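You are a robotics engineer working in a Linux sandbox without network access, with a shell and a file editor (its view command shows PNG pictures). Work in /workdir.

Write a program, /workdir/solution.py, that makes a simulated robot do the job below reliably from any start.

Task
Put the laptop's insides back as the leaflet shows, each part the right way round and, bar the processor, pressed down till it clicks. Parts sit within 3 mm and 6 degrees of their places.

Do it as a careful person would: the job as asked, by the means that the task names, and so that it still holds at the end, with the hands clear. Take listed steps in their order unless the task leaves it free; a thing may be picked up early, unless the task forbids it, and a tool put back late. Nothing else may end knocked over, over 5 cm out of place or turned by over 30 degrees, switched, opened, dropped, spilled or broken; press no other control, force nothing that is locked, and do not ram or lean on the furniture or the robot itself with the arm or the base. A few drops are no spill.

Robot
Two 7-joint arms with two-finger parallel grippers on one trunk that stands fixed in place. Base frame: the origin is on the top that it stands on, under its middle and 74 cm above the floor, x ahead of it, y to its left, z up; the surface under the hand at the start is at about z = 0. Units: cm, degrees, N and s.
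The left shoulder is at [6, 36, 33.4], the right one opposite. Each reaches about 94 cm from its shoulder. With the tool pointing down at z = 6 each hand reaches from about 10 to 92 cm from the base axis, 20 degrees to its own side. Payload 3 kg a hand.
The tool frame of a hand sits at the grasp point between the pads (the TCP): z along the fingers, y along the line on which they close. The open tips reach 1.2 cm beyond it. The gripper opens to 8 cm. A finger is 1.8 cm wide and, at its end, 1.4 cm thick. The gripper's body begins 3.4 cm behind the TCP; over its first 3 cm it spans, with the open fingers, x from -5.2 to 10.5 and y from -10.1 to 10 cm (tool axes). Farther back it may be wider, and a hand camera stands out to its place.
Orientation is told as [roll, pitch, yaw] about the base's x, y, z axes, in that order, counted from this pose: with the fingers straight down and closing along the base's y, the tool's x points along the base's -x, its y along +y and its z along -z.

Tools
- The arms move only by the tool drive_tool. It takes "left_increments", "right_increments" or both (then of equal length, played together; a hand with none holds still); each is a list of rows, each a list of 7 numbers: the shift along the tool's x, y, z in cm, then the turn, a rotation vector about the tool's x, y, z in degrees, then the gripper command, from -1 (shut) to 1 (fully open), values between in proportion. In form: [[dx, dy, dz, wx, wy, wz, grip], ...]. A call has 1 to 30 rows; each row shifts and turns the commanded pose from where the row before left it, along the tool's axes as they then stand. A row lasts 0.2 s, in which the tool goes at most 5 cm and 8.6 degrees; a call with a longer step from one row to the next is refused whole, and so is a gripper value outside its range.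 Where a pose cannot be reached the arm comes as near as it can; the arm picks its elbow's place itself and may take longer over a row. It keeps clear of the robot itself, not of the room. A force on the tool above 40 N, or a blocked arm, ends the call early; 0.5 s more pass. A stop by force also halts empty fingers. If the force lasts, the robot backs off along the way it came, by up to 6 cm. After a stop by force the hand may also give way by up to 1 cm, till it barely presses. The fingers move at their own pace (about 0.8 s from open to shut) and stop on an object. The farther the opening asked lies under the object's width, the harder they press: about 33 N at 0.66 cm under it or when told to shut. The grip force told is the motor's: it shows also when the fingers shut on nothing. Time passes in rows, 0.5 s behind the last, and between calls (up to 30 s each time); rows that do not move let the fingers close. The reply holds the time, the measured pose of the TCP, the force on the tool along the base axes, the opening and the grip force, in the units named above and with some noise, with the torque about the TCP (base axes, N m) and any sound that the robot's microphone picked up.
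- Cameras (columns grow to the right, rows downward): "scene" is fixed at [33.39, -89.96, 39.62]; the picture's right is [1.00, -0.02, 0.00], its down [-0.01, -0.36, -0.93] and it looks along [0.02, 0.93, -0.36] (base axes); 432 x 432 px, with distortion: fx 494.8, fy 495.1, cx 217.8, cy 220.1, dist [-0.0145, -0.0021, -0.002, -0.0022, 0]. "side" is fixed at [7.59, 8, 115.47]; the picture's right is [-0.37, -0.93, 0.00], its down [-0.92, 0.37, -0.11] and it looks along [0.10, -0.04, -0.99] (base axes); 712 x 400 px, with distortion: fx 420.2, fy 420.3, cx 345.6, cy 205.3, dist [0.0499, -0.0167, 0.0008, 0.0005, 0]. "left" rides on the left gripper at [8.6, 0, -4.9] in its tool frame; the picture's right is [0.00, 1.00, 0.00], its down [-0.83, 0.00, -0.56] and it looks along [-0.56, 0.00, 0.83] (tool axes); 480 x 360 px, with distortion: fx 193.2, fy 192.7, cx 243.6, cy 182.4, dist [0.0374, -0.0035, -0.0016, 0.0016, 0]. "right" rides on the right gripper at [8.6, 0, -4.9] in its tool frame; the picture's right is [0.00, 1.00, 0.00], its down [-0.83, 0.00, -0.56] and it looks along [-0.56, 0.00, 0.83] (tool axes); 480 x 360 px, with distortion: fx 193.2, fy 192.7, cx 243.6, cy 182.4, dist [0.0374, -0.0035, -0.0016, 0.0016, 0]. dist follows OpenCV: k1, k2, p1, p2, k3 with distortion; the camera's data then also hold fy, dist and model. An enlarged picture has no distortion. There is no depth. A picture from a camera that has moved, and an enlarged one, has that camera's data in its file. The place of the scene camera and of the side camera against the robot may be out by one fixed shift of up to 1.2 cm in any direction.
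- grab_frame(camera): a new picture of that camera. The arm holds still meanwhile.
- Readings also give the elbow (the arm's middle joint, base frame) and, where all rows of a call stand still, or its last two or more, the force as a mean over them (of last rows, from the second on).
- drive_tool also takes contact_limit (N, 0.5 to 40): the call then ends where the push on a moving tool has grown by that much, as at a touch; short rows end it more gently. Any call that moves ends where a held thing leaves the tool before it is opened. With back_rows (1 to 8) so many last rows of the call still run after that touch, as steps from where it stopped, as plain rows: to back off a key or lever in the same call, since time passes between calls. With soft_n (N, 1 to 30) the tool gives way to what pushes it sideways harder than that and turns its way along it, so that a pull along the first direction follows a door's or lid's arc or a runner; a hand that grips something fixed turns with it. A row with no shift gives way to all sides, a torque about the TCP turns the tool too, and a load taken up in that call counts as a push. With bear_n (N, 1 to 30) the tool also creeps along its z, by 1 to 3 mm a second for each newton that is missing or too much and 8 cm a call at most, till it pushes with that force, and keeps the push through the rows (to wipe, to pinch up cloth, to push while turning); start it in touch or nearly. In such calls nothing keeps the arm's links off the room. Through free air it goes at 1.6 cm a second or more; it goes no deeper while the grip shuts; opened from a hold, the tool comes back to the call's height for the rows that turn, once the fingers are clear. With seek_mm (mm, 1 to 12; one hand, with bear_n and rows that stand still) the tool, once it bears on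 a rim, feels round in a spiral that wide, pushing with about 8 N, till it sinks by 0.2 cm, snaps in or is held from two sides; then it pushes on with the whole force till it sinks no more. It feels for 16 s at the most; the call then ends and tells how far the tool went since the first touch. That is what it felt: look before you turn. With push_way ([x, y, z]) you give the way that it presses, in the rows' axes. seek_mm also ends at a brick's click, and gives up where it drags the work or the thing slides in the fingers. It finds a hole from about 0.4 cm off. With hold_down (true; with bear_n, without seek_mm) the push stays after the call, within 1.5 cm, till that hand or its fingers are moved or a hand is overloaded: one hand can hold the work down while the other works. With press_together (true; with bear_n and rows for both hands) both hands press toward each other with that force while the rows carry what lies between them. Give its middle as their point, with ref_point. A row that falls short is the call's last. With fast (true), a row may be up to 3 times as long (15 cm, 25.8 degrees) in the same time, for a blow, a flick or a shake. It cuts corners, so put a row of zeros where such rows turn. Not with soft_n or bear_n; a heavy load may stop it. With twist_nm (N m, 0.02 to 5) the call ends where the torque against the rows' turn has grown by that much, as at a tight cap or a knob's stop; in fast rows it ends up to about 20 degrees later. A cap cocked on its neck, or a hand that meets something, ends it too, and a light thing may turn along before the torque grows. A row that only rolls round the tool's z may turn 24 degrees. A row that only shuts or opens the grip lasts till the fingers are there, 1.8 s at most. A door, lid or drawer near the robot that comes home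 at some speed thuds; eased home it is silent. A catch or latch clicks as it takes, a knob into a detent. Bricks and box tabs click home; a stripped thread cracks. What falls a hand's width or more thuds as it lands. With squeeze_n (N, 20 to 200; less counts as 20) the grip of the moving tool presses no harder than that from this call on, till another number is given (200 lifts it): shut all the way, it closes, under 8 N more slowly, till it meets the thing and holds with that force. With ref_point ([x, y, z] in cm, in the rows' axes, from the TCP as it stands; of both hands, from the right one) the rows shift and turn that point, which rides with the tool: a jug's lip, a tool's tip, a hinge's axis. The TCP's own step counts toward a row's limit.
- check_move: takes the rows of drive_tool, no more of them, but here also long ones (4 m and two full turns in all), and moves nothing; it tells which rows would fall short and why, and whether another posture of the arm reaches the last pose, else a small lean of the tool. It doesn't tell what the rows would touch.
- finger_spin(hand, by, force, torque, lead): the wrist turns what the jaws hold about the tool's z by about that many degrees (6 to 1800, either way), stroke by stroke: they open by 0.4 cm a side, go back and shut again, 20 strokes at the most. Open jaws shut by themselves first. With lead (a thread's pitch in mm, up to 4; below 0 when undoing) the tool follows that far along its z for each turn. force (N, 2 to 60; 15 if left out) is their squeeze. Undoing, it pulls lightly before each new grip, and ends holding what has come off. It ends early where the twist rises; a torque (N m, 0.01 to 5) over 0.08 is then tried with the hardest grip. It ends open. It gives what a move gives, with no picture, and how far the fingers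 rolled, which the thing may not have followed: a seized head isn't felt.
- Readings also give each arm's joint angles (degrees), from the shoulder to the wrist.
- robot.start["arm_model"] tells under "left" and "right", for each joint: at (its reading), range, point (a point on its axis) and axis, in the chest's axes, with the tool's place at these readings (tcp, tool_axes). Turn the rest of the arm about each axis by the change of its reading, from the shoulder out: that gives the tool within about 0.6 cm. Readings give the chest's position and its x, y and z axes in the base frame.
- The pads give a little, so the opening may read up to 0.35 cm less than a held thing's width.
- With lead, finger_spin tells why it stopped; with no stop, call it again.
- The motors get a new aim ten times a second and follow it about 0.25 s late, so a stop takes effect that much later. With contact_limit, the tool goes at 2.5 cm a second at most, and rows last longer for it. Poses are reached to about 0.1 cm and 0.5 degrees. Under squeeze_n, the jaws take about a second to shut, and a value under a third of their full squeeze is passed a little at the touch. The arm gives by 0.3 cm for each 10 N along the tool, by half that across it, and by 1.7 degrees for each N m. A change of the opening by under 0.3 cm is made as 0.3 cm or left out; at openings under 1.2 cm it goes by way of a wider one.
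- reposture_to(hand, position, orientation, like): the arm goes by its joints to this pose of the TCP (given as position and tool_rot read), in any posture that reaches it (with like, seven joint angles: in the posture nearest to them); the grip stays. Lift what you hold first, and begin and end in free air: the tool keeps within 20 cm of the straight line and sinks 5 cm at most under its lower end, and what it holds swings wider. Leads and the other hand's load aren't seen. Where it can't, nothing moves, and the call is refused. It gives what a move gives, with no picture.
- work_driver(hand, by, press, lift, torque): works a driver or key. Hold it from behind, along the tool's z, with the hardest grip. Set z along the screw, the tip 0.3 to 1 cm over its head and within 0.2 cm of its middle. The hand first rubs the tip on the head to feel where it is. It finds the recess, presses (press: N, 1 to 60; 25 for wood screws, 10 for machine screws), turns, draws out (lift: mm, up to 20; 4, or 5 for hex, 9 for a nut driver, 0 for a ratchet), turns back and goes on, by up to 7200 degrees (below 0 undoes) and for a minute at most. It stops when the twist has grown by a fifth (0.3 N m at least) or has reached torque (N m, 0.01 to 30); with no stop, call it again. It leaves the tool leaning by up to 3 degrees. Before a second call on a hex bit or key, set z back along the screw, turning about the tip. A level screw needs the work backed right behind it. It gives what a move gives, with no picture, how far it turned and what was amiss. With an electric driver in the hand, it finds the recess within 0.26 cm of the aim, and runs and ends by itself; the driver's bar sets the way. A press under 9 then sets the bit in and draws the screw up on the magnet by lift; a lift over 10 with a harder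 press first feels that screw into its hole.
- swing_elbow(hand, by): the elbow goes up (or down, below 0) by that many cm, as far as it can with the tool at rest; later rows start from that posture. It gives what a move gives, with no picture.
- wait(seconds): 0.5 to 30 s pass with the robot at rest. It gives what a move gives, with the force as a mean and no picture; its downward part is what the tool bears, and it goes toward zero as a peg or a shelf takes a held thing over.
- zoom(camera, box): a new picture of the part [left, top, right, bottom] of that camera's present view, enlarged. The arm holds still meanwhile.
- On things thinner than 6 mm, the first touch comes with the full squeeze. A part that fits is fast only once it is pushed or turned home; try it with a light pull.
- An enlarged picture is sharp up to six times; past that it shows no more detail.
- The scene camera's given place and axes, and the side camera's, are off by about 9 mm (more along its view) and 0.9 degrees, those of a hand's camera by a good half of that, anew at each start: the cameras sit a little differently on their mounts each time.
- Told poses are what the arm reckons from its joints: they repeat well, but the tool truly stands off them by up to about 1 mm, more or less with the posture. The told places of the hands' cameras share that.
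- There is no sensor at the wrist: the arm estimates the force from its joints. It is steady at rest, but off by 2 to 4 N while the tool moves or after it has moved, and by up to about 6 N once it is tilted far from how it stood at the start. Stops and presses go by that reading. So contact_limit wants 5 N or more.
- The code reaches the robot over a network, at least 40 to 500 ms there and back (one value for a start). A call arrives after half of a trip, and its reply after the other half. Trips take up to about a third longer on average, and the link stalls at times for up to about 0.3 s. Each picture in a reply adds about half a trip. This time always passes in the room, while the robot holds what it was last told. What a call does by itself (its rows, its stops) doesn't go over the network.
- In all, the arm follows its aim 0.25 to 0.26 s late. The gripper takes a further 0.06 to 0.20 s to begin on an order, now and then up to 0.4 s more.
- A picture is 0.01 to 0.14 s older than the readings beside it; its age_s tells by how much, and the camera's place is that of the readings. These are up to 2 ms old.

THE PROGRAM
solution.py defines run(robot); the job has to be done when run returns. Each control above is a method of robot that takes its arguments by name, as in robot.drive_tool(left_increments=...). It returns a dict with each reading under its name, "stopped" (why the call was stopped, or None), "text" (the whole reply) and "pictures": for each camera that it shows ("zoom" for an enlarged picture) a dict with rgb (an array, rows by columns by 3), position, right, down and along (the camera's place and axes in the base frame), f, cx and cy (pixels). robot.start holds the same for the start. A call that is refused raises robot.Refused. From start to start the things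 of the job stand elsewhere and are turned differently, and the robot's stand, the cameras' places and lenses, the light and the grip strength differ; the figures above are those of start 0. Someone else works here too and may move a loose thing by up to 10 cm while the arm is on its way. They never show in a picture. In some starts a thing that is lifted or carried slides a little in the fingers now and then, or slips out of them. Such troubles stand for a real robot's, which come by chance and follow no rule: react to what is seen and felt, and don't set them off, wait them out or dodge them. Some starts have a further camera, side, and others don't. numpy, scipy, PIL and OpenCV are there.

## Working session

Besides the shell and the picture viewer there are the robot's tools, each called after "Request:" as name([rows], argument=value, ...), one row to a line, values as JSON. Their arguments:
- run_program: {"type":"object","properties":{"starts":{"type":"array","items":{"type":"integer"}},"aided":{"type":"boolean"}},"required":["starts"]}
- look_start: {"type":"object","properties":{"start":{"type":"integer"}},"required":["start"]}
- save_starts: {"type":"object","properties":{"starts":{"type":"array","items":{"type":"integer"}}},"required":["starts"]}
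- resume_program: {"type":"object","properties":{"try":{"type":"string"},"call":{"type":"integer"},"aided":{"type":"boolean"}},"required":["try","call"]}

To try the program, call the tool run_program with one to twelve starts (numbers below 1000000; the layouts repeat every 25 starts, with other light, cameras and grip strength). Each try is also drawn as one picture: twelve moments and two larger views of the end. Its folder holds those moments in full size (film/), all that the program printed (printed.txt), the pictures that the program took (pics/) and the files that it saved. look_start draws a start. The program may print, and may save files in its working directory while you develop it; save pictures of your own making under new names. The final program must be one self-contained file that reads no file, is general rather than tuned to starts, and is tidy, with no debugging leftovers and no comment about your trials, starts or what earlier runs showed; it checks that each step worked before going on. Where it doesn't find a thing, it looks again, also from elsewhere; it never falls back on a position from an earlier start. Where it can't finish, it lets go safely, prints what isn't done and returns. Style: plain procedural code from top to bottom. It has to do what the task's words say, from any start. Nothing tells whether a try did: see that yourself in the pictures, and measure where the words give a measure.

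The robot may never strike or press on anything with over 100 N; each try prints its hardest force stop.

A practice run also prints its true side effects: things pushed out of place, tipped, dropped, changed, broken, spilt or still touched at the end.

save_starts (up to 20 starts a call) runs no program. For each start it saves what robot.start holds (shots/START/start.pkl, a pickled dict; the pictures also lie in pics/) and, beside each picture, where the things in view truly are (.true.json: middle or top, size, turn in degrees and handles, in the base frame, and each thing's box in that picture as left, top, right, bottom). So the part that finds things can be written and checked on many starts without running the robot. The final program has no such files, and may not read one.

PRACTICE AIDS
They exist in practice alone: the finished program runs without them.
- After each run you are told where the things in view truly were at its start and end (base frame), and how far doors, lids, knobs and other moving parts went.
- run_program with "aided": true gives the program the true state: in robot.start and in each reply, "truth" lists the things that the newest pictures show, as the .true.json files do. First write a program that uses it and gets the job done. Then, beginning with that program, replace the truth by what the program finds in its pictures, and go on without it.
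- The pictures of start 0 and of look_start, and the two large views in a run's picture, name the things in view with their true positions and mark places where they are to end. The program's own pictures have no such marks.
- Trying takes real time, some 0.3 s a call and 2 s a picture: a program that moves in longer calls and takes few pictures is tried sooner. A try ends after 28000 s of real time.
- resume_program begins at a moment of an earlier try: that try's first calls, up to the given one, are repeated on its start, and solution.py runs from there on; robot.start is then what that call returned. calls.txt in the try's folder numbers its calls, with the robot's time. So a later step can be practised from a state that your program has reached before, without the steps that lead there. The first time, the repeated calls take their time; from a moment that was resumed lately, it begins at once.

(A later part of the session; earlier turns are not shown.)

```bash
cd /workdir; cat src/d_arm.py src/e_room.py
```

```text
# ---------------------------------------------------------------- the arms

HANDS = ("right", "left")
SIDE = {"right": -1, "left": 1}
JOINT_RANGE = np.array([[-164, 164], [-99, 99], [-164, 164], [6, 174], [-164, 164], [-33, 179], [-209, 119]])
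TIP = 1.24  # from the grasp point to the fingertips
CAMERA = np.array([[0, -0.83, -0.56, 8.6], [1, 0, 0, 0], [0, -0.56, 0.83, -4.9], [0, 0, 0, 1]])
DOWN = turn(y=180)
KEEP_OFF = np.array([(0, -6, -5.4, 13.8), (0, 6, -5.4, 13.8), (-1.5, 0, -5.3, 13.8), (8.8, 0, -5.5, 11.2), (0, 0, -22, 15.1)])
ROBOT = Record(api=None, now=None, busy=None, opening={"left": 8.0, "right": 8.0}, held={"left": None, "right": None}, clicks=0)


class Trouble(Exception):
    """A step did not go as it should."""


def call(control, **arguments):
    reply = getattr(ROBOT.api, control)(**arguments)
    if "time_s" in reply and "left_position" in reply:
        ROBOT.now = reply
    ROBOT.clicks += any(line.startswith("heard") and ("snap" in line or "click" in line) for line in reply["text"].splitlines())
    return reply


def tool_pose(hand):
    pose = shift(*ROBOT.now[hand + "_position"])
    pose[:3, :3] = Rotation.from_euler("xyz", ROBOT.now[hand + "_tool_rot"], degrees=True).as_matrix()
    return pose @ DOWN


def pointing(place, yaw, pitch=0.0):
    """Tool pose with the fingers down; pitch swings them toward the camera's side."""
    return shift(*place) @ turn(z=yaw) @ turn(y=pitch) @ DOWN


def shoulder(hand):
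    return np.array([6.0, 36.0 * SIDE[hand], 33.4])


def bearing(hand, place):
    return np.degrees(np.arctan2(*(place - shoulder(hand))[1::-1]))


def signed_angle(a, b, axis):
    return np.degrees(np.arctan2(dot(np.cross(a, b), axis), dot(a, b)))


def off_body(hand, points):
    """How far each point is from the arms' feet and from the trunk, which the hand may come nearer to."""
    posts = ((6, 36 * SIDE[hand], 1), (6, -36 * SIDE[hand], 0), (0, 0, 5.5))
    return np.min([np.hypot(points[:, 0] - x, points[:, 1] - y) + leeway for x, y, leeway in posts], axis=0)


def posture(hand, pose):
    """The easiest elbow-up posture that reaches the tool pose, or None."""
    base, mirror = shoulder(hand), -SIDE[hand]
    x, y, z = pose[:3, :3].T
    roll = np.arange(-200, 111, 5.0)
    outward = np.outer(-np.cos(np.radians(roll)), x) + np.outer(np.sin(np.radians(mirror * roll)), y)
    wrist = pose[:3, 3] - 20.7 * z - 8.8 * outward
    wrist_axis = np.cross(outward, z)
    span = np.linalg.norm(base - wrist, axis=1)
    home = (base - wrist) / span[:, None]
    upper, fore = np.hypot(31.6, 8.25), np.hypot(38.4, 8.25)
    upper_crank, fore_crank = np.arctan2(8.25, 31.6), np.arctan2(8.25, 38.4)
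    flat = home - dot(home, wrist_axis)[:, None] * wrist_axis
    with np.errstate(invalid="ignore", divide="ignore"):
        bend = np.pi + upper_crank + fore_crank - np.arccos((upper ** 2 + fore ** 2 - span ** 2) / (2 * upper * fore))
        opening = np.arccos((fore ** 2 + span ** 2 - upper ** 2) / (2 * fore * span)) + fore_crank
        cosine = (np.cos(opening) / np.linalg.norm(flat, axis=1))[:, None]
        back = unit(flat) * cosine + np.cross(wrist_axis, unit(flat)) * np.sqrt(1 - cosine ** 2)
        elbow_axis = unit(np.cross(home, back))
        elbow = wrist + 38.4 * back - 8.25 * np.cross(elbow_axis, back)
        rising = unit(elbow - base) * np.cos(upper_crank) - np.cross(elbow_axis, unit(elbow - base)) * np.sin(upper_crank)
        facing = unit(np.cross(elbow_axis, UP) * [1, 1, 0])
        lean = np.sign(dot(rising, facing))[:, None]
        heading = unit(lean * rising * [1, 1, 0] + 0.02 * facing)
        joints = np.c_[mirror * np.degrees(np.arctan2(heading[:, 1], heading[:, 0])),
                       lean[:, 0] * np.degrees(np.arccos(rising[:, 2])),
                       mirror * signed_angle(np.cross(UP, heading), elbow_axis, rising), np.degrees(bend),
                       mirror * signed_angle(elbow_axis, wrist_axis, -back), signed_angle(-back, z, wrist_axis), roll]
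    margin = np.minimum(joints - JOINT_RANGE[:, 0], JOINT_RANGE[:, 1] - joints)
    swing = np.degrees(np.abs(np.arcsin(elbow_axis[:, 2])))
    strain = swing / 25 + 2 * np.sum(np.maximum(0, 1 - margin / 22) ** 2, axis=1) + np.maximum(0, 75 - joints[:, 3]) / 20
    possible = (margin.min(1) > 3) & (joints[:, 3] > 45) & (swing < 35) & (wrist[:, 2] > 9) & (off_body(hand, wrist) > 16)
    room = np.min(off_body(hand, apply(pose, KEEP_OFF[:, :3])) - KEEP_OFF[:, 3])
    if not possible.any() or room < -0.2:
        return None
    best = np.argmin(np.where(possible, strain, np.inf))
    return Record(joints=joints[best], elbow=elbow[best], wrist=wrist[best], strain=strain[best] + max(0, 1.2 - room))


def is_twisted(hand):
    """Whether the arm has wound itself into a posture that limits its reach."""
    joints = ROBOT.now[hand + "_joint angles"]
    return abs(joints[0]) > 125 or abs(joints[2]) > 80


def rows_along(hand, start, poses, pace=4.5, swing=8.0):
    rows = []
    for goal in poses:
        distance, angle = gap(goal, start)
        if distance < 0.01 and angle < 0.05 and (rows or goal is not poses[-1]):
            continue
        count = int(max(1, np.ceil(distance / pace), np.ceil(angle / swing)))
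        step = difference(goal, start) / count
        for _ in range(count):
            rows.append([*map(float, np.r_[step[:3] @ start[:3, :3], step[3:] @ start[:3, :3]]), ROBOT.opening[hand] / 4 - 1])
            start = nudged(start, step)
    return rows


def drive(hand, *poses, pace=4.5, **options):
    """Moves the tool straight through the poses. Tells why it was stopped, if it was."""
    rows = rows_along(hand, tool_pose(hand), poses, pace)
    for first in range(0, len(rows), 30):
        stopped = call("drive_tool", **{hand + "_increments": rows[first:first + 30]}, **options)["stopped"]
        if stopped:
            return stopped
    return None


def in_reach(hand, poses):
    """Asks the robot whether the tool can go straight through these poses from where it is."""
    picked = [poses[index] for index in np.unique(np.round(np.linspace(0, len(poses) - 1, 30)).astype(int))]
    rows = rows_along(hand, tool_pose(hand), picked, pace=400, swing=360)
    text = call("check_move", **{hand + "_increments": rows})["text"]
    if "no clear posture" in text:
        raise Trouble(f"the {hand} hand cannot reach {poses[-1][:3, 3].round()}")
    return "every row is in reach" in text


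def set_fingers(hand, opening, **options):
    ROBOT.opening[hand] = float(np.clip(opening, 0, 8))
    call("drive_tool", **{hand + "_increments": [[0, 0, 0, 0, 0, 0, ROBOT.opening[hand] / 4 - 1]]}, **options)
    return ROBOT.now[hand + "_grip_width"]


def look(hand, target, width):
    """An enlarged picture that takes in about that many cm round the target."""
    local = apply(inverse(tool_pose(hand) @ CAMERA), target)
    half = int(np.clip(97 * width / max(local[2], 1) * np.linalg.norm(local) / max(local[2], 1), 40, 236)) // 4 * 4
    extent = np.array([half, half * 3 // 4])
    middle = np.clip([242, 181] + 193 * local[:2] / max(local[2], 1), extent, [480, 360] - extent).astype(int)
    reply = call("zoom", camera=hand, box=[*map(int, middle - extent), *map(int, middle + extent)])
    return view_of(reply["pictures"]["zoom"], hand)
# ---------------------------------------------------------------- the room, and moving through it

CELL, CORNER, MAP_SIZE = 0.1, np.array([-20.0, -100.0]), (1150, 1950)
ROOM = Record(fixed=np.zeros(MAP_SIZE, np.float32), tall=[], frame=None, case={}, parts=[])


def stamp(heights, body, pose):
    """Raises the height map to the top of the body."""
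    planes = body.planes @ inverse(pose)
    for index, (corners, _) in enumerate(body.solids):
        cells = (apply(pose, corners)[:, :2] - CORNER) / CELL
        (x0, y0), (x1, y1) = np.clip([cells.min(0), cells.max(0) + 2], 0, MAP_SIZE).astype(int)
        x, y = CORNER[0] + CELL * np.arange(x0, x1)[:, None], CORNER[1] + CELL * np.arange(y0, y1)
        top, bottom = np.inf, -np.inf
        for a, b, c, d in planes[body.owner == index]:
            level = -(a * x + b * y + d - 0.03 * np.hypot(a, b)) / (c if abs(c) > 1e-6 else 1e-6)
            top, bottom = (np.minimum(top, level), bottom) if c > -1e-6 else (top, np.maximum(bottom, level))
        heights[x0:x1, y0:y1] = np.maximum(heights[x0:x1, y0:y1], np.where(top > bottom, top, 0))


def height_maps(without=None):
    """The heights of all that is known: as they are, and widened by margins."""
    heights = ROOM.fixed.copy()
    for part in ROOM.parts:
        if part.pose is not None and part is not without:
            stamp(heights, part.kind.body, part.pose)
    return Record(plain=heights, **{name: cv2.dilate(heights, np.ones((cells, cells)))
                                    for name, cells in (("sharp", 3), ("roomy", 7), ("wide", 21))})


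def height_at(heights, points):
    cells = np.clip((points[..., :2] - CORNER) / CELL + 0.5, 0, np.array(MAP_SIZE) - 1).astype(int)
    return heights[cells[..., 0], cells[..., 1]]


def room_below(heights, pose, points):
    points = apply(pose, points)
    return float(np.min(points[:, 2] - height_at(heights, points)))


def skin(solids, spacing):
    """Points all over the outside of the solids."""
    found = []
    for corners, _ in solids:
        for a, b, c in corners[ConvexHull(corners).simplices]:
            count = int(np.linalg.norm([a - b, b - c, c - a], axis=1).max() / spacing) + 2
            u, v = np.mgrid[:count + 1, :count + 1].reshape(2, -1, 1) / count
            found.append((a + u * (b - a) + v * (c - a))[(u + v)[:, 0] < 1.001])
    found = np.concatenate(found)
    return found[np.unique(np.round(found / spacing * 1.2), axis=0, return_index=True)[1]]


FINGER = [joined(box(-0.75, 0.75, 0, 1.4, 1.2, TIP, None), box(-0.9, 0.9, 0, 1.4, -1.0, 1.1, None)),
          joined(box(-0.9, 0.9, 0.8, 1.4, -1.1, -1.0, None), box(-1.05, 1.05, 1.0, 2.7, -3.4, -2.8, None))]
PALM = [joined(box(-1.4, 1.4, -9.8, 9.8, -3.5, -3.4, None), box(-3.1, 3.1, -10.3, 10.3, -12.5, -9, None)),
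        box(-5.6, -3, -1.8, 1.8, -11.5, -6, None),
        joined(*[box(x, x + 0.1, -1.5, 1.5, z, z + 0.1, None) for x, z in ((10.5, -5.8), (12.5, -9), (7.6, -7.2), (3, -13))]),
        disc(0, 0, 6.5, -26, -12, None)]
FINGER_POINTS = np.r_[skin(FINGER, 0.25), FINGER[0][0]]
PALM_POINTS = skin(PALM, 1.5)


def finger_points(opening):
    one = FINGER_POINTS + [0, opening / 2, 0]
    return np.r_[one, one * [1, -1, 1]]


def hand_shape(opening):
    fingers = [((corners + [0, opening / 2, 0]) * [1, side, 1], None) for corners, _ in FINGER for side in (-1, 1)]
    return shape(fingers + PALM[:1])


def outer_points(hand):
    """Points on the hand and on what it holds, in the tool frame."""
    points = np.r_[PALM_POINTS, finger_points(ROBOT.opening[hand])[::12]]
    load = ROBOT.held[hand]
    return points if load is None else np.r_[points, apply(load.part.in_hand, load.part.kind.points)]


def heading_of(pose):
    """The tool's turn about the upright, and its lean apart from that turn."""
    lean = pose @ DOWN
    yaw = np.degrees(np.arctan2(lean[1, 0] - lean[0, 1], lean[0, 0] + lean[1, 1]))
    return yaw, rotation_of(turn(z=-yaw) @ lean)


def way_across(hand, start, goal, roll, height, band):
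    """Poses from above start to above goal that keep off the shoulder and within the wrist's range."""
    ends = np.array([start[:3, 3], goal[:3, 3]])
    (yaw, lean), (last_yaw, last_lean) = heading_of(start), heading_of(goal)
    spin = bearing(hand, ends[1]) - bearing(hand, ends[0]) + SIDE[hand] * (roll - ROBOT.now[hand + "_joint angles"][6])
    spin += (last_yaw - yaw - spin + 180) % 360 - 180
    radii = np.linalg.norm((ends - shoulder(hand))[:, :2], axis=1)
    count = int(max(1, np.ceil(np.linalg.norm(ends[1] - ends[0]) / 4), np.ceil(abs(spin) / 7.5)))
    poses = []
    for share in np.linspace(0, 1, count + 1):
        outward = (ends[0] + share * (ends[1] - ends[0]) - shoulder(hand)) * [1, 1, 0]
        least = min(radii[0] + share * (radii[1] - radii[0]), 34)
        x, y, _ = shoulder(hand) + unit(outward) * max(np.linalg.norm(outward), least)
        place = shift(np.clip(x, *band), y, max(height, ends[0, 2] + share * (ends[1, 2] - ends[0, 2])))
        poses.append(place @ turn(z=yaw + share * spin) @ turn(*(lean + share * (last_lean - lean))) @ DOWN)
    lifted = raised(start, poses[0][2, 3] - start[2, 3]), raised(goal, poses[-1][2, 3] - goal[2, 3])
    return [*between(lifted[0], poses[0]), *poses, *between(lifted[1], poses[-1])[::-1]]


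def between(start, end):
    count = int(np.ceil(gap(end, start)[0] / 4 - 0.01))
    return [nudged(start, difference(end, start) * index / count) for index in range(count)]


def raised(pose, by):
    return shift(z=by) @ pose


def arrived(hand, goal):
    distance, angle = gap(tool_pose(hand), goal)
    return distance < 0.7 and angle < 3


def clear_ways(hand, goal, roll, maps):
    """Ways to the goal that keep clear of all that is known: the lowest one in each band of x."""
    start, points = tool_pose(hand), outer_points(hand)
    for lowest, band in [(3, (-9, 90)), (3, (22, 52)), (3, (30, 45)), (17, (36, 38))]:
        for height in range(lowest, lowest + 22, 2):
            way = way_across(hand, start, goal, roll, height, band)
            if all(room_below(maps.wide, pose, points) > 1.8 for pose in way):
                yield way
                break


def stretch(hand, maps):
    """Takes the hand into free air and the arm into its easiest posture."""
    free = pointing((40, 28 * SIDE[hand], 32), 0)
    joints = posture(hand, free).joints
    call("swing_elbow", hand=hand, by=25)
    way = next(clear_ways(hand, free, joints[6], maps), None)
    if way is None or drive(hand, *way, free) or gap(tool_pose(hand), free)[0] > 12:
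        raise Trouble(f"the {hand} hand cannot get into free air")
    try:
        call("reposture_to", hand=hand, position=free[:3, 3].tolist(), orientation=[0, 0, 0], like=joints.tolist())
    except ROBOT.api.Refused:
        raise Trouble(f"the {hand} arm cannot take up its posture")


def travel(hand, goal, maps=None, onward=()):
    """Goes up, across and down to the goal, if the arm can go on from there to the onward poses."""
    maps, stance = maps or height_maps(), posture(hand, goal)
    if stance is None:
        raise Trouble(f"the {hand} hand cannot reach {goal[:3, 3].round()}")
    for stretched in (False, True):
        way = next((way for way in clear_ways(hand, goal, stance.joints[6], maps) if in_reach(hand, [*way, goal, *onward])), None)
        if way or stretched:
            break
        stretch(hand, maps)
    if way is None:
        raise Trouble(f"the {hand} hand has no way to {goal[:3, 3].round()}")
    rise = difference(goal, way[-1])[2]
    stopped = drive(hand, *way, *[raised(goal, height) for height in (1.5, 0) if height <= abs(rise)])
    if not stopped and not arrived(hand, goal):
        stopped = drive(hand, goal, pace=2)
    if stopped or not arrived(hand, goal):
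        raise Trouble(f"the {hand} hand did not get to {goal[:3, 3].round()}: {stopped or 'it fell short'}")


def park(hand):
    rest = pointing((36, 62 * SIDE[hand], 36), 40 * SIDE[hand])
    if gap(tool_pose(hand), rest)[0] > 3:
        travel(hand, rest)


def use(hand):
    """Takes the other hand out of the way and unwinds this arm."""
    ROBOT.busy = hand
    park(HANDS[hand == "right"])
    if is_twisted(hand):
        stretch(hand, height_maps())


def aimed_at(target, distance, yaw, pitch):
    """The tool pose whose camera sees the target from that distance, clear of the fingers."""
    pose = pointing((0, 0, 0), yaw, pitch)
    sight = apply(pose, [-np.sin(np.radians(28)), 0, np.cos(np.radians(28))])
    return shift(*(target - distance * sight - apply(pose, CAMERA[:3, 3]))) @ pose


def within_reach(hand, pose, maps, clearance=2.0):
    return room_below(maps.wide, pose, outer_points(hand)) > clearance and posture(hand, pose)


def line_is_free(maps, eye, target):
    points = target + np.linspace(0.2, 1, 30)[:, None] * (eye - target)
    return bool(np.all(points[:, 2] > height_at(maps.plain, points)))


def vantage(hand, target, distance, maps, sidesteps=(0,), leaning=28, turned=0):
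    """Tool poses, side by side, from which to look at the target; None if there are none."""
    choices = sorted((abs(pitch - leaning) / 12 + abs(yaw - turned) / 50, yaw, pitch)
                     for yaw in range(-150, 181, 30) for pitch in (28, 16, 40, 4, 52, -8, 64, -20))
    for _, yaw, pitch in choices:
        middle = aimed_at(target, distance, bearing(hand, target) + yaw, pitch)
        poses = [middle @ shift(y=sidestep) for sidestep in sidesteps]
        stances = [line_is_free(maps, (pose @ CAMERA)[:3, 3], target) and within_reach(hand, pose, maps) for pose in poses]
        if all(stance and stance.strain < 1.5 for stance in stances):
            return poses
    return None


def picture_of(hand, target, width):
    view = look(hand, target, width)
    view.hiding = [(hand_shape(ROBOT.now[hand + "_grip_width"]), tool_pose(hand)), *ROOM.tall]
    return view


def hand_for(place):
    """The hand in use, unless the place lies well on the other hand's side."""
    return ROBOT.busy if SIDE[ROBOT.busy] * place[1] > -np.clip(0.6 * place[0], 8, 20) else HANDS[ROBOT.busy == "right"]


def views_of(target, distance, width, sidesteps=(0,), **preferences):
    """Pictures of a place from about that distance; none if no hand gets there."""
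    maps, nearer = height_maps(), hand_for(target)
    for hand in (nearer, HANDS[nearer == "right"]):
        ROBOT.opening[hand] = 8
        for extra in (0, 5, 12):
            poses = vantage(hand, target, distance + extra, maps, np.multiply(sidesteps, distance + extra), **preferences)
            if not poses:
                continue
            try:
                use(hand)
                views = []
                for pose in poses:
                    travel(hand, pose, maps)
                    views.append(picture_of(hand, target, width))
                return views
            except Trouble:
                continue
    return []
```

```bash
cd /workdir; cat src/g_parts.py src/j_survey.py src/k_job.py
```

```text
# ---------------------------------------------------------------- the parts, in the order of the leaflet

UPRIGHT = [np.eye(4)]
LEANING = [turn(x, y) for x, y in ((26, 0), (-26, 0), (0, 26), (0, -26))]
ON_SIDE = [turn(x, y) for x, y in ((90, 0), (-90, 0), (0, 90), (0, -90))]


def kind_of_part(name, solids, period, handles, rests, base, *seats):
    """Period is the turn after which it looks the same; handles are the solids to grip it by; rests are odd ways to lie."""
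    body = shape(solids)
    return Record(name=name, body=body, period=period, handles=handles, rests=rests, base=base,
                  seats=[shift(*seat) for seat in seats], points=skin(solids, 1.0),
                  size=float(np.max(body.high - body.low)), middle=(body.low + body.high) / 2, refuted=[])


KINDS = [kind_of_part("main board", BOARD, 360, [1], [], "case", (1.47, 4.75, 1.5)),
         kind_of_part("processor", PROCESSOR, 360, [0], LEANING, "board", (-4.84, 1.63, 0.52)),
         kind_of_part("cooling fan", FAN, 360, [0], LEANING, "case", (-12.2, 2.0, 1.28)),
         kind_of_part("heat sink", SINK, 360, [1, 5], LEANING[:2] + ON_SIDE[:2], "board", (-4.84, 1.63, 0.91)),
         kind_of_part("coin cell", COIN, 30, [0], LEANING[:1], "board", (-1.26, -3.57, 0.52)),
         kind_of_part("radio card", RADIO, 360, [0], LEANING, "board", (-6.03, -3.48, 0.52)),
         kind_of_part("memory stick", MEMORY, 360, [0], LEANING[:2], "board", (4.57, 2.93, 0.52), (4.57, -2.67, 0.52)),
         kind_of_part("lid hinge", HINGE, 180, [1, 0], LEANING[::2] + [turn(x=105)], "case", (-12.6, 9.38, 1.28), (13.15, 9.38, 1.28)),
         kind_of_part("port board", PORTS, 360, [0, 1, 2], LEANING, "case", (13.95, 0.8, 1.28)),
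         kind_of_part("power jack", JACK, 360, [0], LEANING + ON_SIDE, "case", (14.55, 5.58, 1.28)),
         kind_of_part("flat battery", BATTERY, 360, [0], [], "case", (4.48, -6.29, 1.28)),
         kind_of_part("hard drive", DRIVE, 360, [0], LEANING[:2], "case", (-8.12, -6.29, 1.28)),
         kind_of_part("speaker", SPEAKER, 180, [0], LEANING[::2] + ON_SIDE[2:3], "case", (-14.29, -6.78, 1.28), (14.26, -6.78, 1.28))]
BASES = {"case": shape(CASE), "board": KINDS[0].body}


def new_part(kind, seat):
    return Record(kind=kind, name=kind.name, seat=seat, pose=None, doubt=None, in_hand=None, seated=False, clicked=False, presses=0, tried=[])


def middle_of(part):
    return apply(part.pose, part.kind.middle)


def base_pose(hand, part):
    """The pose of the case or the board that takes the part, as this hand knows it."""
    return ROOM.case[hand] if part.kind.base == "case" else ROOM.case[hand] @ KINDS[0].seats[0]


def seat_poses(hand, part):
    return [base_pose(hand, part) @ part.seat @ turn(z=yaw) for yaw in range(0, 360, part.kind.period)]


def nearest_seat(hand, part):
    return min(seat_poses(hand, part), key=lambda seat: gap(seat, part.pose)[1])


def doubt_about(pose, frame, sizes):
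    """Covariance of a pose that may have shifted along and turned about the frame's axes by those sizes."""
    axes = frame[:3, :3]
    lever = np.radians(np.cross(axes.T, pose[:3, 3] - frame[:3, 3])).T
    slopes = np.block([[axes, lever], [np.zeros((3, 3)), axes]]) * sizes
    return slopes @ slopes.T


def lies_over(other, body, pose):
    """Whether some of the other part is right above the body."""
    points = apply(inverse(pose) @ raised(other.pose, -0.15), other.kind.points)
    return bool(np.isfinite(cast(body, points, -pose[2, :3])[0]).any())
# ---------------------------------------------------------------- looking for the case and the parts

def furnish(case, leaflet=None):
    """Enters the case, and the things that stand round it, into the map. Till it is found, the leaflet gets ample room."""
    ROOM.frame = shift(*case[:2, 3]) @ turn(z=heading_of(case @ DOWN)[0])
    stands = [ROOM.frame @ shift(x, 16.5) for x in (-4.5, 4.5)] if leaflet is None else [leaflet]
    ROOM.tall = [(shape(ROBOT_BODY), np.eye(4)), (shape(SURROUNDINGS), ROOM.frame), *[(shape([joined(*LEAFLET)]), pose) for pose in stands]]
    ROOM.fixed[:] = 0
    for body, pose in [*ROOM.tall, (shape(CASE + MATS), ROOM.frame)]:
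        stamp(ROOM.fixed, body, pose)


def find_leaflet():
    """The pose of the leaflet's stand, from pictures of its lower corners, or None."""
    body = shape(LEAFLET)
    views = [view for x in (-23, 23) for view in views_of(apply(ROOM.frame, [x, 15, LEVEL]), 32, 36)]
    for view in views:
        view.hiding = view.hiding[:1]
    poses = [fit(body, ROOM.frame @ shift(x, 18.3) @ turn(z=yaw), views, [1, 1, 0.01, 0.01, 0.01, 2], (1.5, 0.8, 0.4))
             for x in (-4, -2, 0, 2, 4) for yaw in (-3, 0, 3)]
    best = max(poses, key=lambda pose: edge_score(body, pose, views, 0.15))
    return best if edge_score(body, best, views, 0.15) > 0.3 else None


def find_case():
    case = BASES["case"]
    stamp(ROOM.fixed, shape(ROBOT_BODY), np.eye(4))
    use("right")
    for y in (-8, 8, -26):
        target = np.array([36, y, LEVEL])
        travel("right", aimed_at(target, 42, 0, 24))
        view = picture_of("right", target, 80)
        poses = [fit(case, pose, [view], [0.5, 0.5, 0.5, 1, 1, 1], (1.5, 1.0, 0.5))
                 for _, pose in likely_poses(view, pattern_of(case, np.eye(4), 0.4), 360, 3)]
        poses = [pose @ turn(z=yaw) for pose in poses for yaw in (0, 180)]
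        best = max(poses, key=lambda pose: evidence(case, pose, [view]))
        if evidence(case, best, [view]) > 0.25:
            return best
    raise Trouble("the case was not found")


def calibrate(hand, rough):
    """Looks at the case from several sides, to learn where it is and how this hand's camera sits and sees."""
    case, maps, middle, views = BASES["case"], height_maps(), apply(rough, [0, 0, 1.2]), []
    use(hand)
    for yaw, pitch in ((-80, 30), (-80, 0), (0, 4), (0, 30), (80, 30), (80, 4)):
        pose = aimed_at(middle, 22, bearing(hand, middle) - SIDE[hand] * yaw, pitch)
        if within_reach(hand, pose, maps):
            travel(hand, pose, maps)
            views += [picture_of(hand, apply(rough, [x, 0, 1.2]), 26) for x in (-8, 8)]
    pose = fit(case, rough, views[::3], [0.5, 0.5, 0.5, 1, 1, 1], (1.2,))
    ROOM.case[hand] = calibrate_mount(hand, case, pose, views, (1.5, 1.2, 1.0, 0.7, 0.5, 0.3, 0.2, 0.15, 0.12, 0.12, 0.12))
    own, seen = face_colours(case, ROOM.case[hand], views)
    WHITE_BALANCE[hand] = 0.92 * np.array(GREY) / np.median(seen[np.all(own == GREY, axis=1)], axis=0)
    if edge_score(case, ROOM.case[hand], views) < 0.4:
        raise Trouble(f"the {hand} camera does not see the case clearly")
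    return views


def taken_places():
    """Marks where no further part is to be expected, or where something known could pass for one."""
    taken = np.zeros(MAP_SIZE, np.float32)
    stamp(taken, shape([solid for solid in CASE if solid[1] == STEEL] + [box(-100, -51, -40, 40, 0, 1, None)]), ROOM.frame)
    for part in ROOM.parts:
        if part.pose is not None:
            stamp(taken, shape(BOARD[1:2]) if part.name == "main board" else part.kind.body, raised(part.pose, 1))
    return cv2.dilate(taken, np.ones((5, 5)))


def recognise(parts, views, together=False):
    """Searches the views for these parts, the large ones first. Those that are not seen are left without a pose."""
    for part in parts:
        part.pose = None
    for kind in sorted(KINDS, key=lambda kind: (kind.name in ("lid hinge", "coin cell"), -kind.size)):
        wanted = [part for part in parts if part.kind is kind]
        if not wanted or not views:
            continue
        taken = taken_places()
        found = sightings(kind, views, UPRIGHT, taken, together)
        if sum(sighting.score > 0.5 for sighting in distinct(kind, found)) < len(wanted):
            found += sightings(kind, views, kind.rests, taken, together)
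        for part, sighting in zip(wanted, distinct(kind, found)):
            if sighting.score > 0.22:
                part.pose, part.doubt = sighting.pose, sighting.doubt


def survey(round_number):
    """Looks all over the table for the loose parts, in each round from other places."""
    views, sway = [], (0, 8, -8)[round_number % 3]
    for row, across in enumerate((-44, -27, -9, 9, 27, 44)[::SIDE[ROBOT.busy]]):
        for x in (12, 33, 55)[::1 if row % 2 else -1]:
            spots = np.array([(x + dx, ROOM.frame[1, 3] - across + sway + dy, LEVEL) for dx in range(-10, 11, 2) for dy in range(-10, 11, 2)])
            spots = spots[height_at(cv2.dilate(ROOM.fixed, np.ones((61, 61))), spots) < 2.5]
            if len(spots):
                target = min(spots, key=lambda spot: np.hypot(spot[0] - x, spot[1] - ROOM.frame[1, 3] + across - sway))
                views += views_of(target, 35, 45, turned=5 * sway)
    recognise([part for part in ROOM.parts if not part.seated], views)


def levelled(kind, pose, views):
    """The pose set level on the ground below it, if that suits the views as well."""
    axis = np.abs(pose[2, :3]).argmax()
    up = pose[:3, axis] * np.sign(pose[2, axis])
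    middle = shift(*apply(pose, kind.middle))
    level = middle @ turn(*np.degrees(np.cross(up, UP))) @ inverse(middle) @ pose
    ground = np.percentile(height_at(ROOM.fixed, apply(level, kind.points)), 70)
    rise = ground - apply(level, kind.body.corners)[:, 2].min()
    if up[2] < 0.99 or ground > 1 or abs(rise) > 0.25:
        return pose
    level = fit(kind.body, raised(level, rise), views, [0.2, 0.2, 0.005, 0.02, 0.02, 3], (0.15, 0.1))
    return level if evidence(kind.body, level, views) > 0.87 * evidence(kind.body, pose, views) else pose


def examine(part):
    """Measures the part's pose from two close pictures. Tells whether it is there."""
    kind, place = part.kind, middle_of(part)
    views = views_of(place, 13 + kind.size / 2, 1.3 * kind.size + 5, (-0.3, 0.3), turned=60 * (len(kind.refuted) % 3))
    if not views:
        return False
    poses = [fit(kind.body, part.pose, views, part.doubt, (0.6, 0.4, 0.25, 0.15, 0.1))]
    if evidence(kind.body, poses[0], views) < 0.5:
        recognise([part], views, together=True)
        poses += [] if part.pose is None else [fit(kind.body, part.pose, views, part.doubt, (0.15, 0.1))]
    part.pose = levelled(kind, max(poses, key=lambda pose: evidence(kind.body, pose, views)), views)
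    part.doubt = doubt_about(part.pose, shift(*middle_of(part)), np.array([0.15, 0.15, 0.15, 3, 3, 3]))
    if evidence(kind.body, part.pose, views) > 0.3:
        return True
    kind.refuted.append(place)
    part.pose = None
    return False


def locate(part):
    """Finds the part: where it was last seen, else near there, else anywhere on the table."""
    if part.pose is not None:
        place = middle_of(part)
        if examine(part):
            return
        recognise([part], views_of(place, 30, 38))
    for round_number in range(1, 5):
        if part.pose is not None and examine(part):
            return
        if round_number < 4:
            survey(round_number)
    raise Trouble(f"the {part.name} was not found")
# ---------------------------------------------------------------- the job

def is_in_seat(part, height):
    """Whether the part is in its place, the right way round, and stands no more than that above it."""
    step = difference(part.pose, nearest_seat(ROBOT.busy, part))
    turned = 0 if part.name == "coin cell" else abs(step[5])
    lean = np.radians(tilt_of(part.pose)) * part.kind.size / 4
    return np.linalg.norm(step[:2]) < 0.24 and turned < 5 and step[2] + lean < height


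def move(part, to_seat):
    """Brings the part to its seat, if that is asked for and can be done, or else to open ground. Tells whether it moved."""
    maps = height_maps(part)
    grips = ways_to_pick(part, maps)
    for _ in range(8):
        plan = plan_to_seat(part, grips, maps) if to_seat else None
        if plan is None or plan.cost > 7:
            plan = cheapest([plan, plan_aside(part, grips, maps)])
        if plan is None:
            return False
        part.tried.append((plan.hand, part.pose @ tool_on(plan.grip, plan.depth)))
        try:
            go_above(part, plan)
        except Trouble:
            continue
        pick_up(part, plan)
        put_down(part, plan)
        return True
    return False


def loose_parts(without):
    return [part for part in ROOM.parts if not part.seated and part.pose is not None and part is not without]


def in_the_way(part):
    """The loose parts that lie on this part or on its seat."""
    seat = raised(nearest_seat(ROBOT.busy, part), -2)
    poses = [part.pose] + [shift(x, y) @ seat for x in (-0.6, 0.6) for y in (-0.6, 0.6)]
    return [other for other in loose_parts(part) if any(lies_over(other, part.kind.body, pose) for pose in poses)]


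def set_aside(parts):
    """Takes the first of these parts that can be moved to open ground. Tells whether there was one."""
    return any(examine(other) and move(other, False) for other in parts)


def neighbours(part):
    def distance(other):
        return np.linalg.norm(apply(other.pose, other.kind.points)[:, None] - apply(part.pose, part.kind.points), axis=2).min()

    return sorted((other for other in loose_parts(part) if distance(other) < 4), key=distance)


def work_on(part):
    """Takes one step toward having the part in place. Tells whether it is."""
    locate(part)
    if part.name == "processor" and is_in_seat(part, 0.16):
        return True
    if part.name != "processor" and is_in_seat(part, 0.45) and part.presses < 2:
        part.presses += 1
        part.pose = nearest_seat(ROBOT.busy, part)
        press_home(part)
        return part.clicked
    part.presses = 0
    if not (set_aside(in_the_way(part)) or move(part, True) or set_aside(neighbours(part)) or slide(part)):
        raise Trouble(f"there is no way to grip the {part.name}")
    return False


def install(part):
    reason = "it does not go home"
    for _ in range(20):
        try:
            if work_on(part):
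                part.seated, part.pose = True, nearest_seat(ROBOT.busy, part)
                return
        except Trouble as trouble:
            reason = trouble
            let_go(ROBOT.busy)
    raise Trouble(f"the {part.name} is not in place; the last hitch was that {reason}")


def inspect():
    """Looks over the filled case, and marks the parts that are not as they should be."""
    views = [view for x in (-9, 9) for view in views_of(apply(ROOM.frame, [x, 0, 2]), 22, 26, (-0.3, 0.3))]
    for part in ROOM.parts:
        if part.name != "processor":
            others = [(other.kind.body, other.pose) for other in ROOM.parts if other is not part and other.name != "main board"]
            seen = [Record(**{**vars(view), "hiding": view.hiding + others}) for view in views]
            part.doubt = doubt_about(part.pose, part.pose, np.array([0.15, 0.15, 0.15, 2, 2, 2]))
            part.pose = fit(part.kind.body, part.pose, seen, part.doubt, (0.4, 0.25, 0.15))
            part.seated = evidence(part.kind.body, part.pose, seen) > 0.2 and is_in_seat(part, 0.3)


def run(robot):
    ROBOT.api, ROBOT.now = robot, robot.start
    ROOM.parts = [new_part(kind, seat) for kind in KINDS for seat in kind.seats]
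    try:
        rough = find_case()
        furnish(rough)
        views = [view for hand in HANDS for view in calibrate(hand, rough)]
        furnish(nudged(ROOM.case["left"], difference(ROOM.case["right"], ROOM.case["left"]) / 2), find_leaflet())
        survey(0)
        free_processor(ROOM.parts[1], views)
        for _ in range(2):
            for part in ROOM.parts:
                if not part.seated:
                    install(part)
            inspect()
            if all(part.seated for part in ROOM.parts):
                break
    except Trouble as trouble:
        print("Stopped:", trouble)
    for hand in HANDS:
        try:
            let_go(hand)
            park(hand)
        except Trouble as trouble:
            print("Stopped:", trouble)
    missing = [part.name for part in ROOM.parts if not part.seated]
    print("Not done: " + ", ".join(missing) if missing else "All parts are in place.")
```

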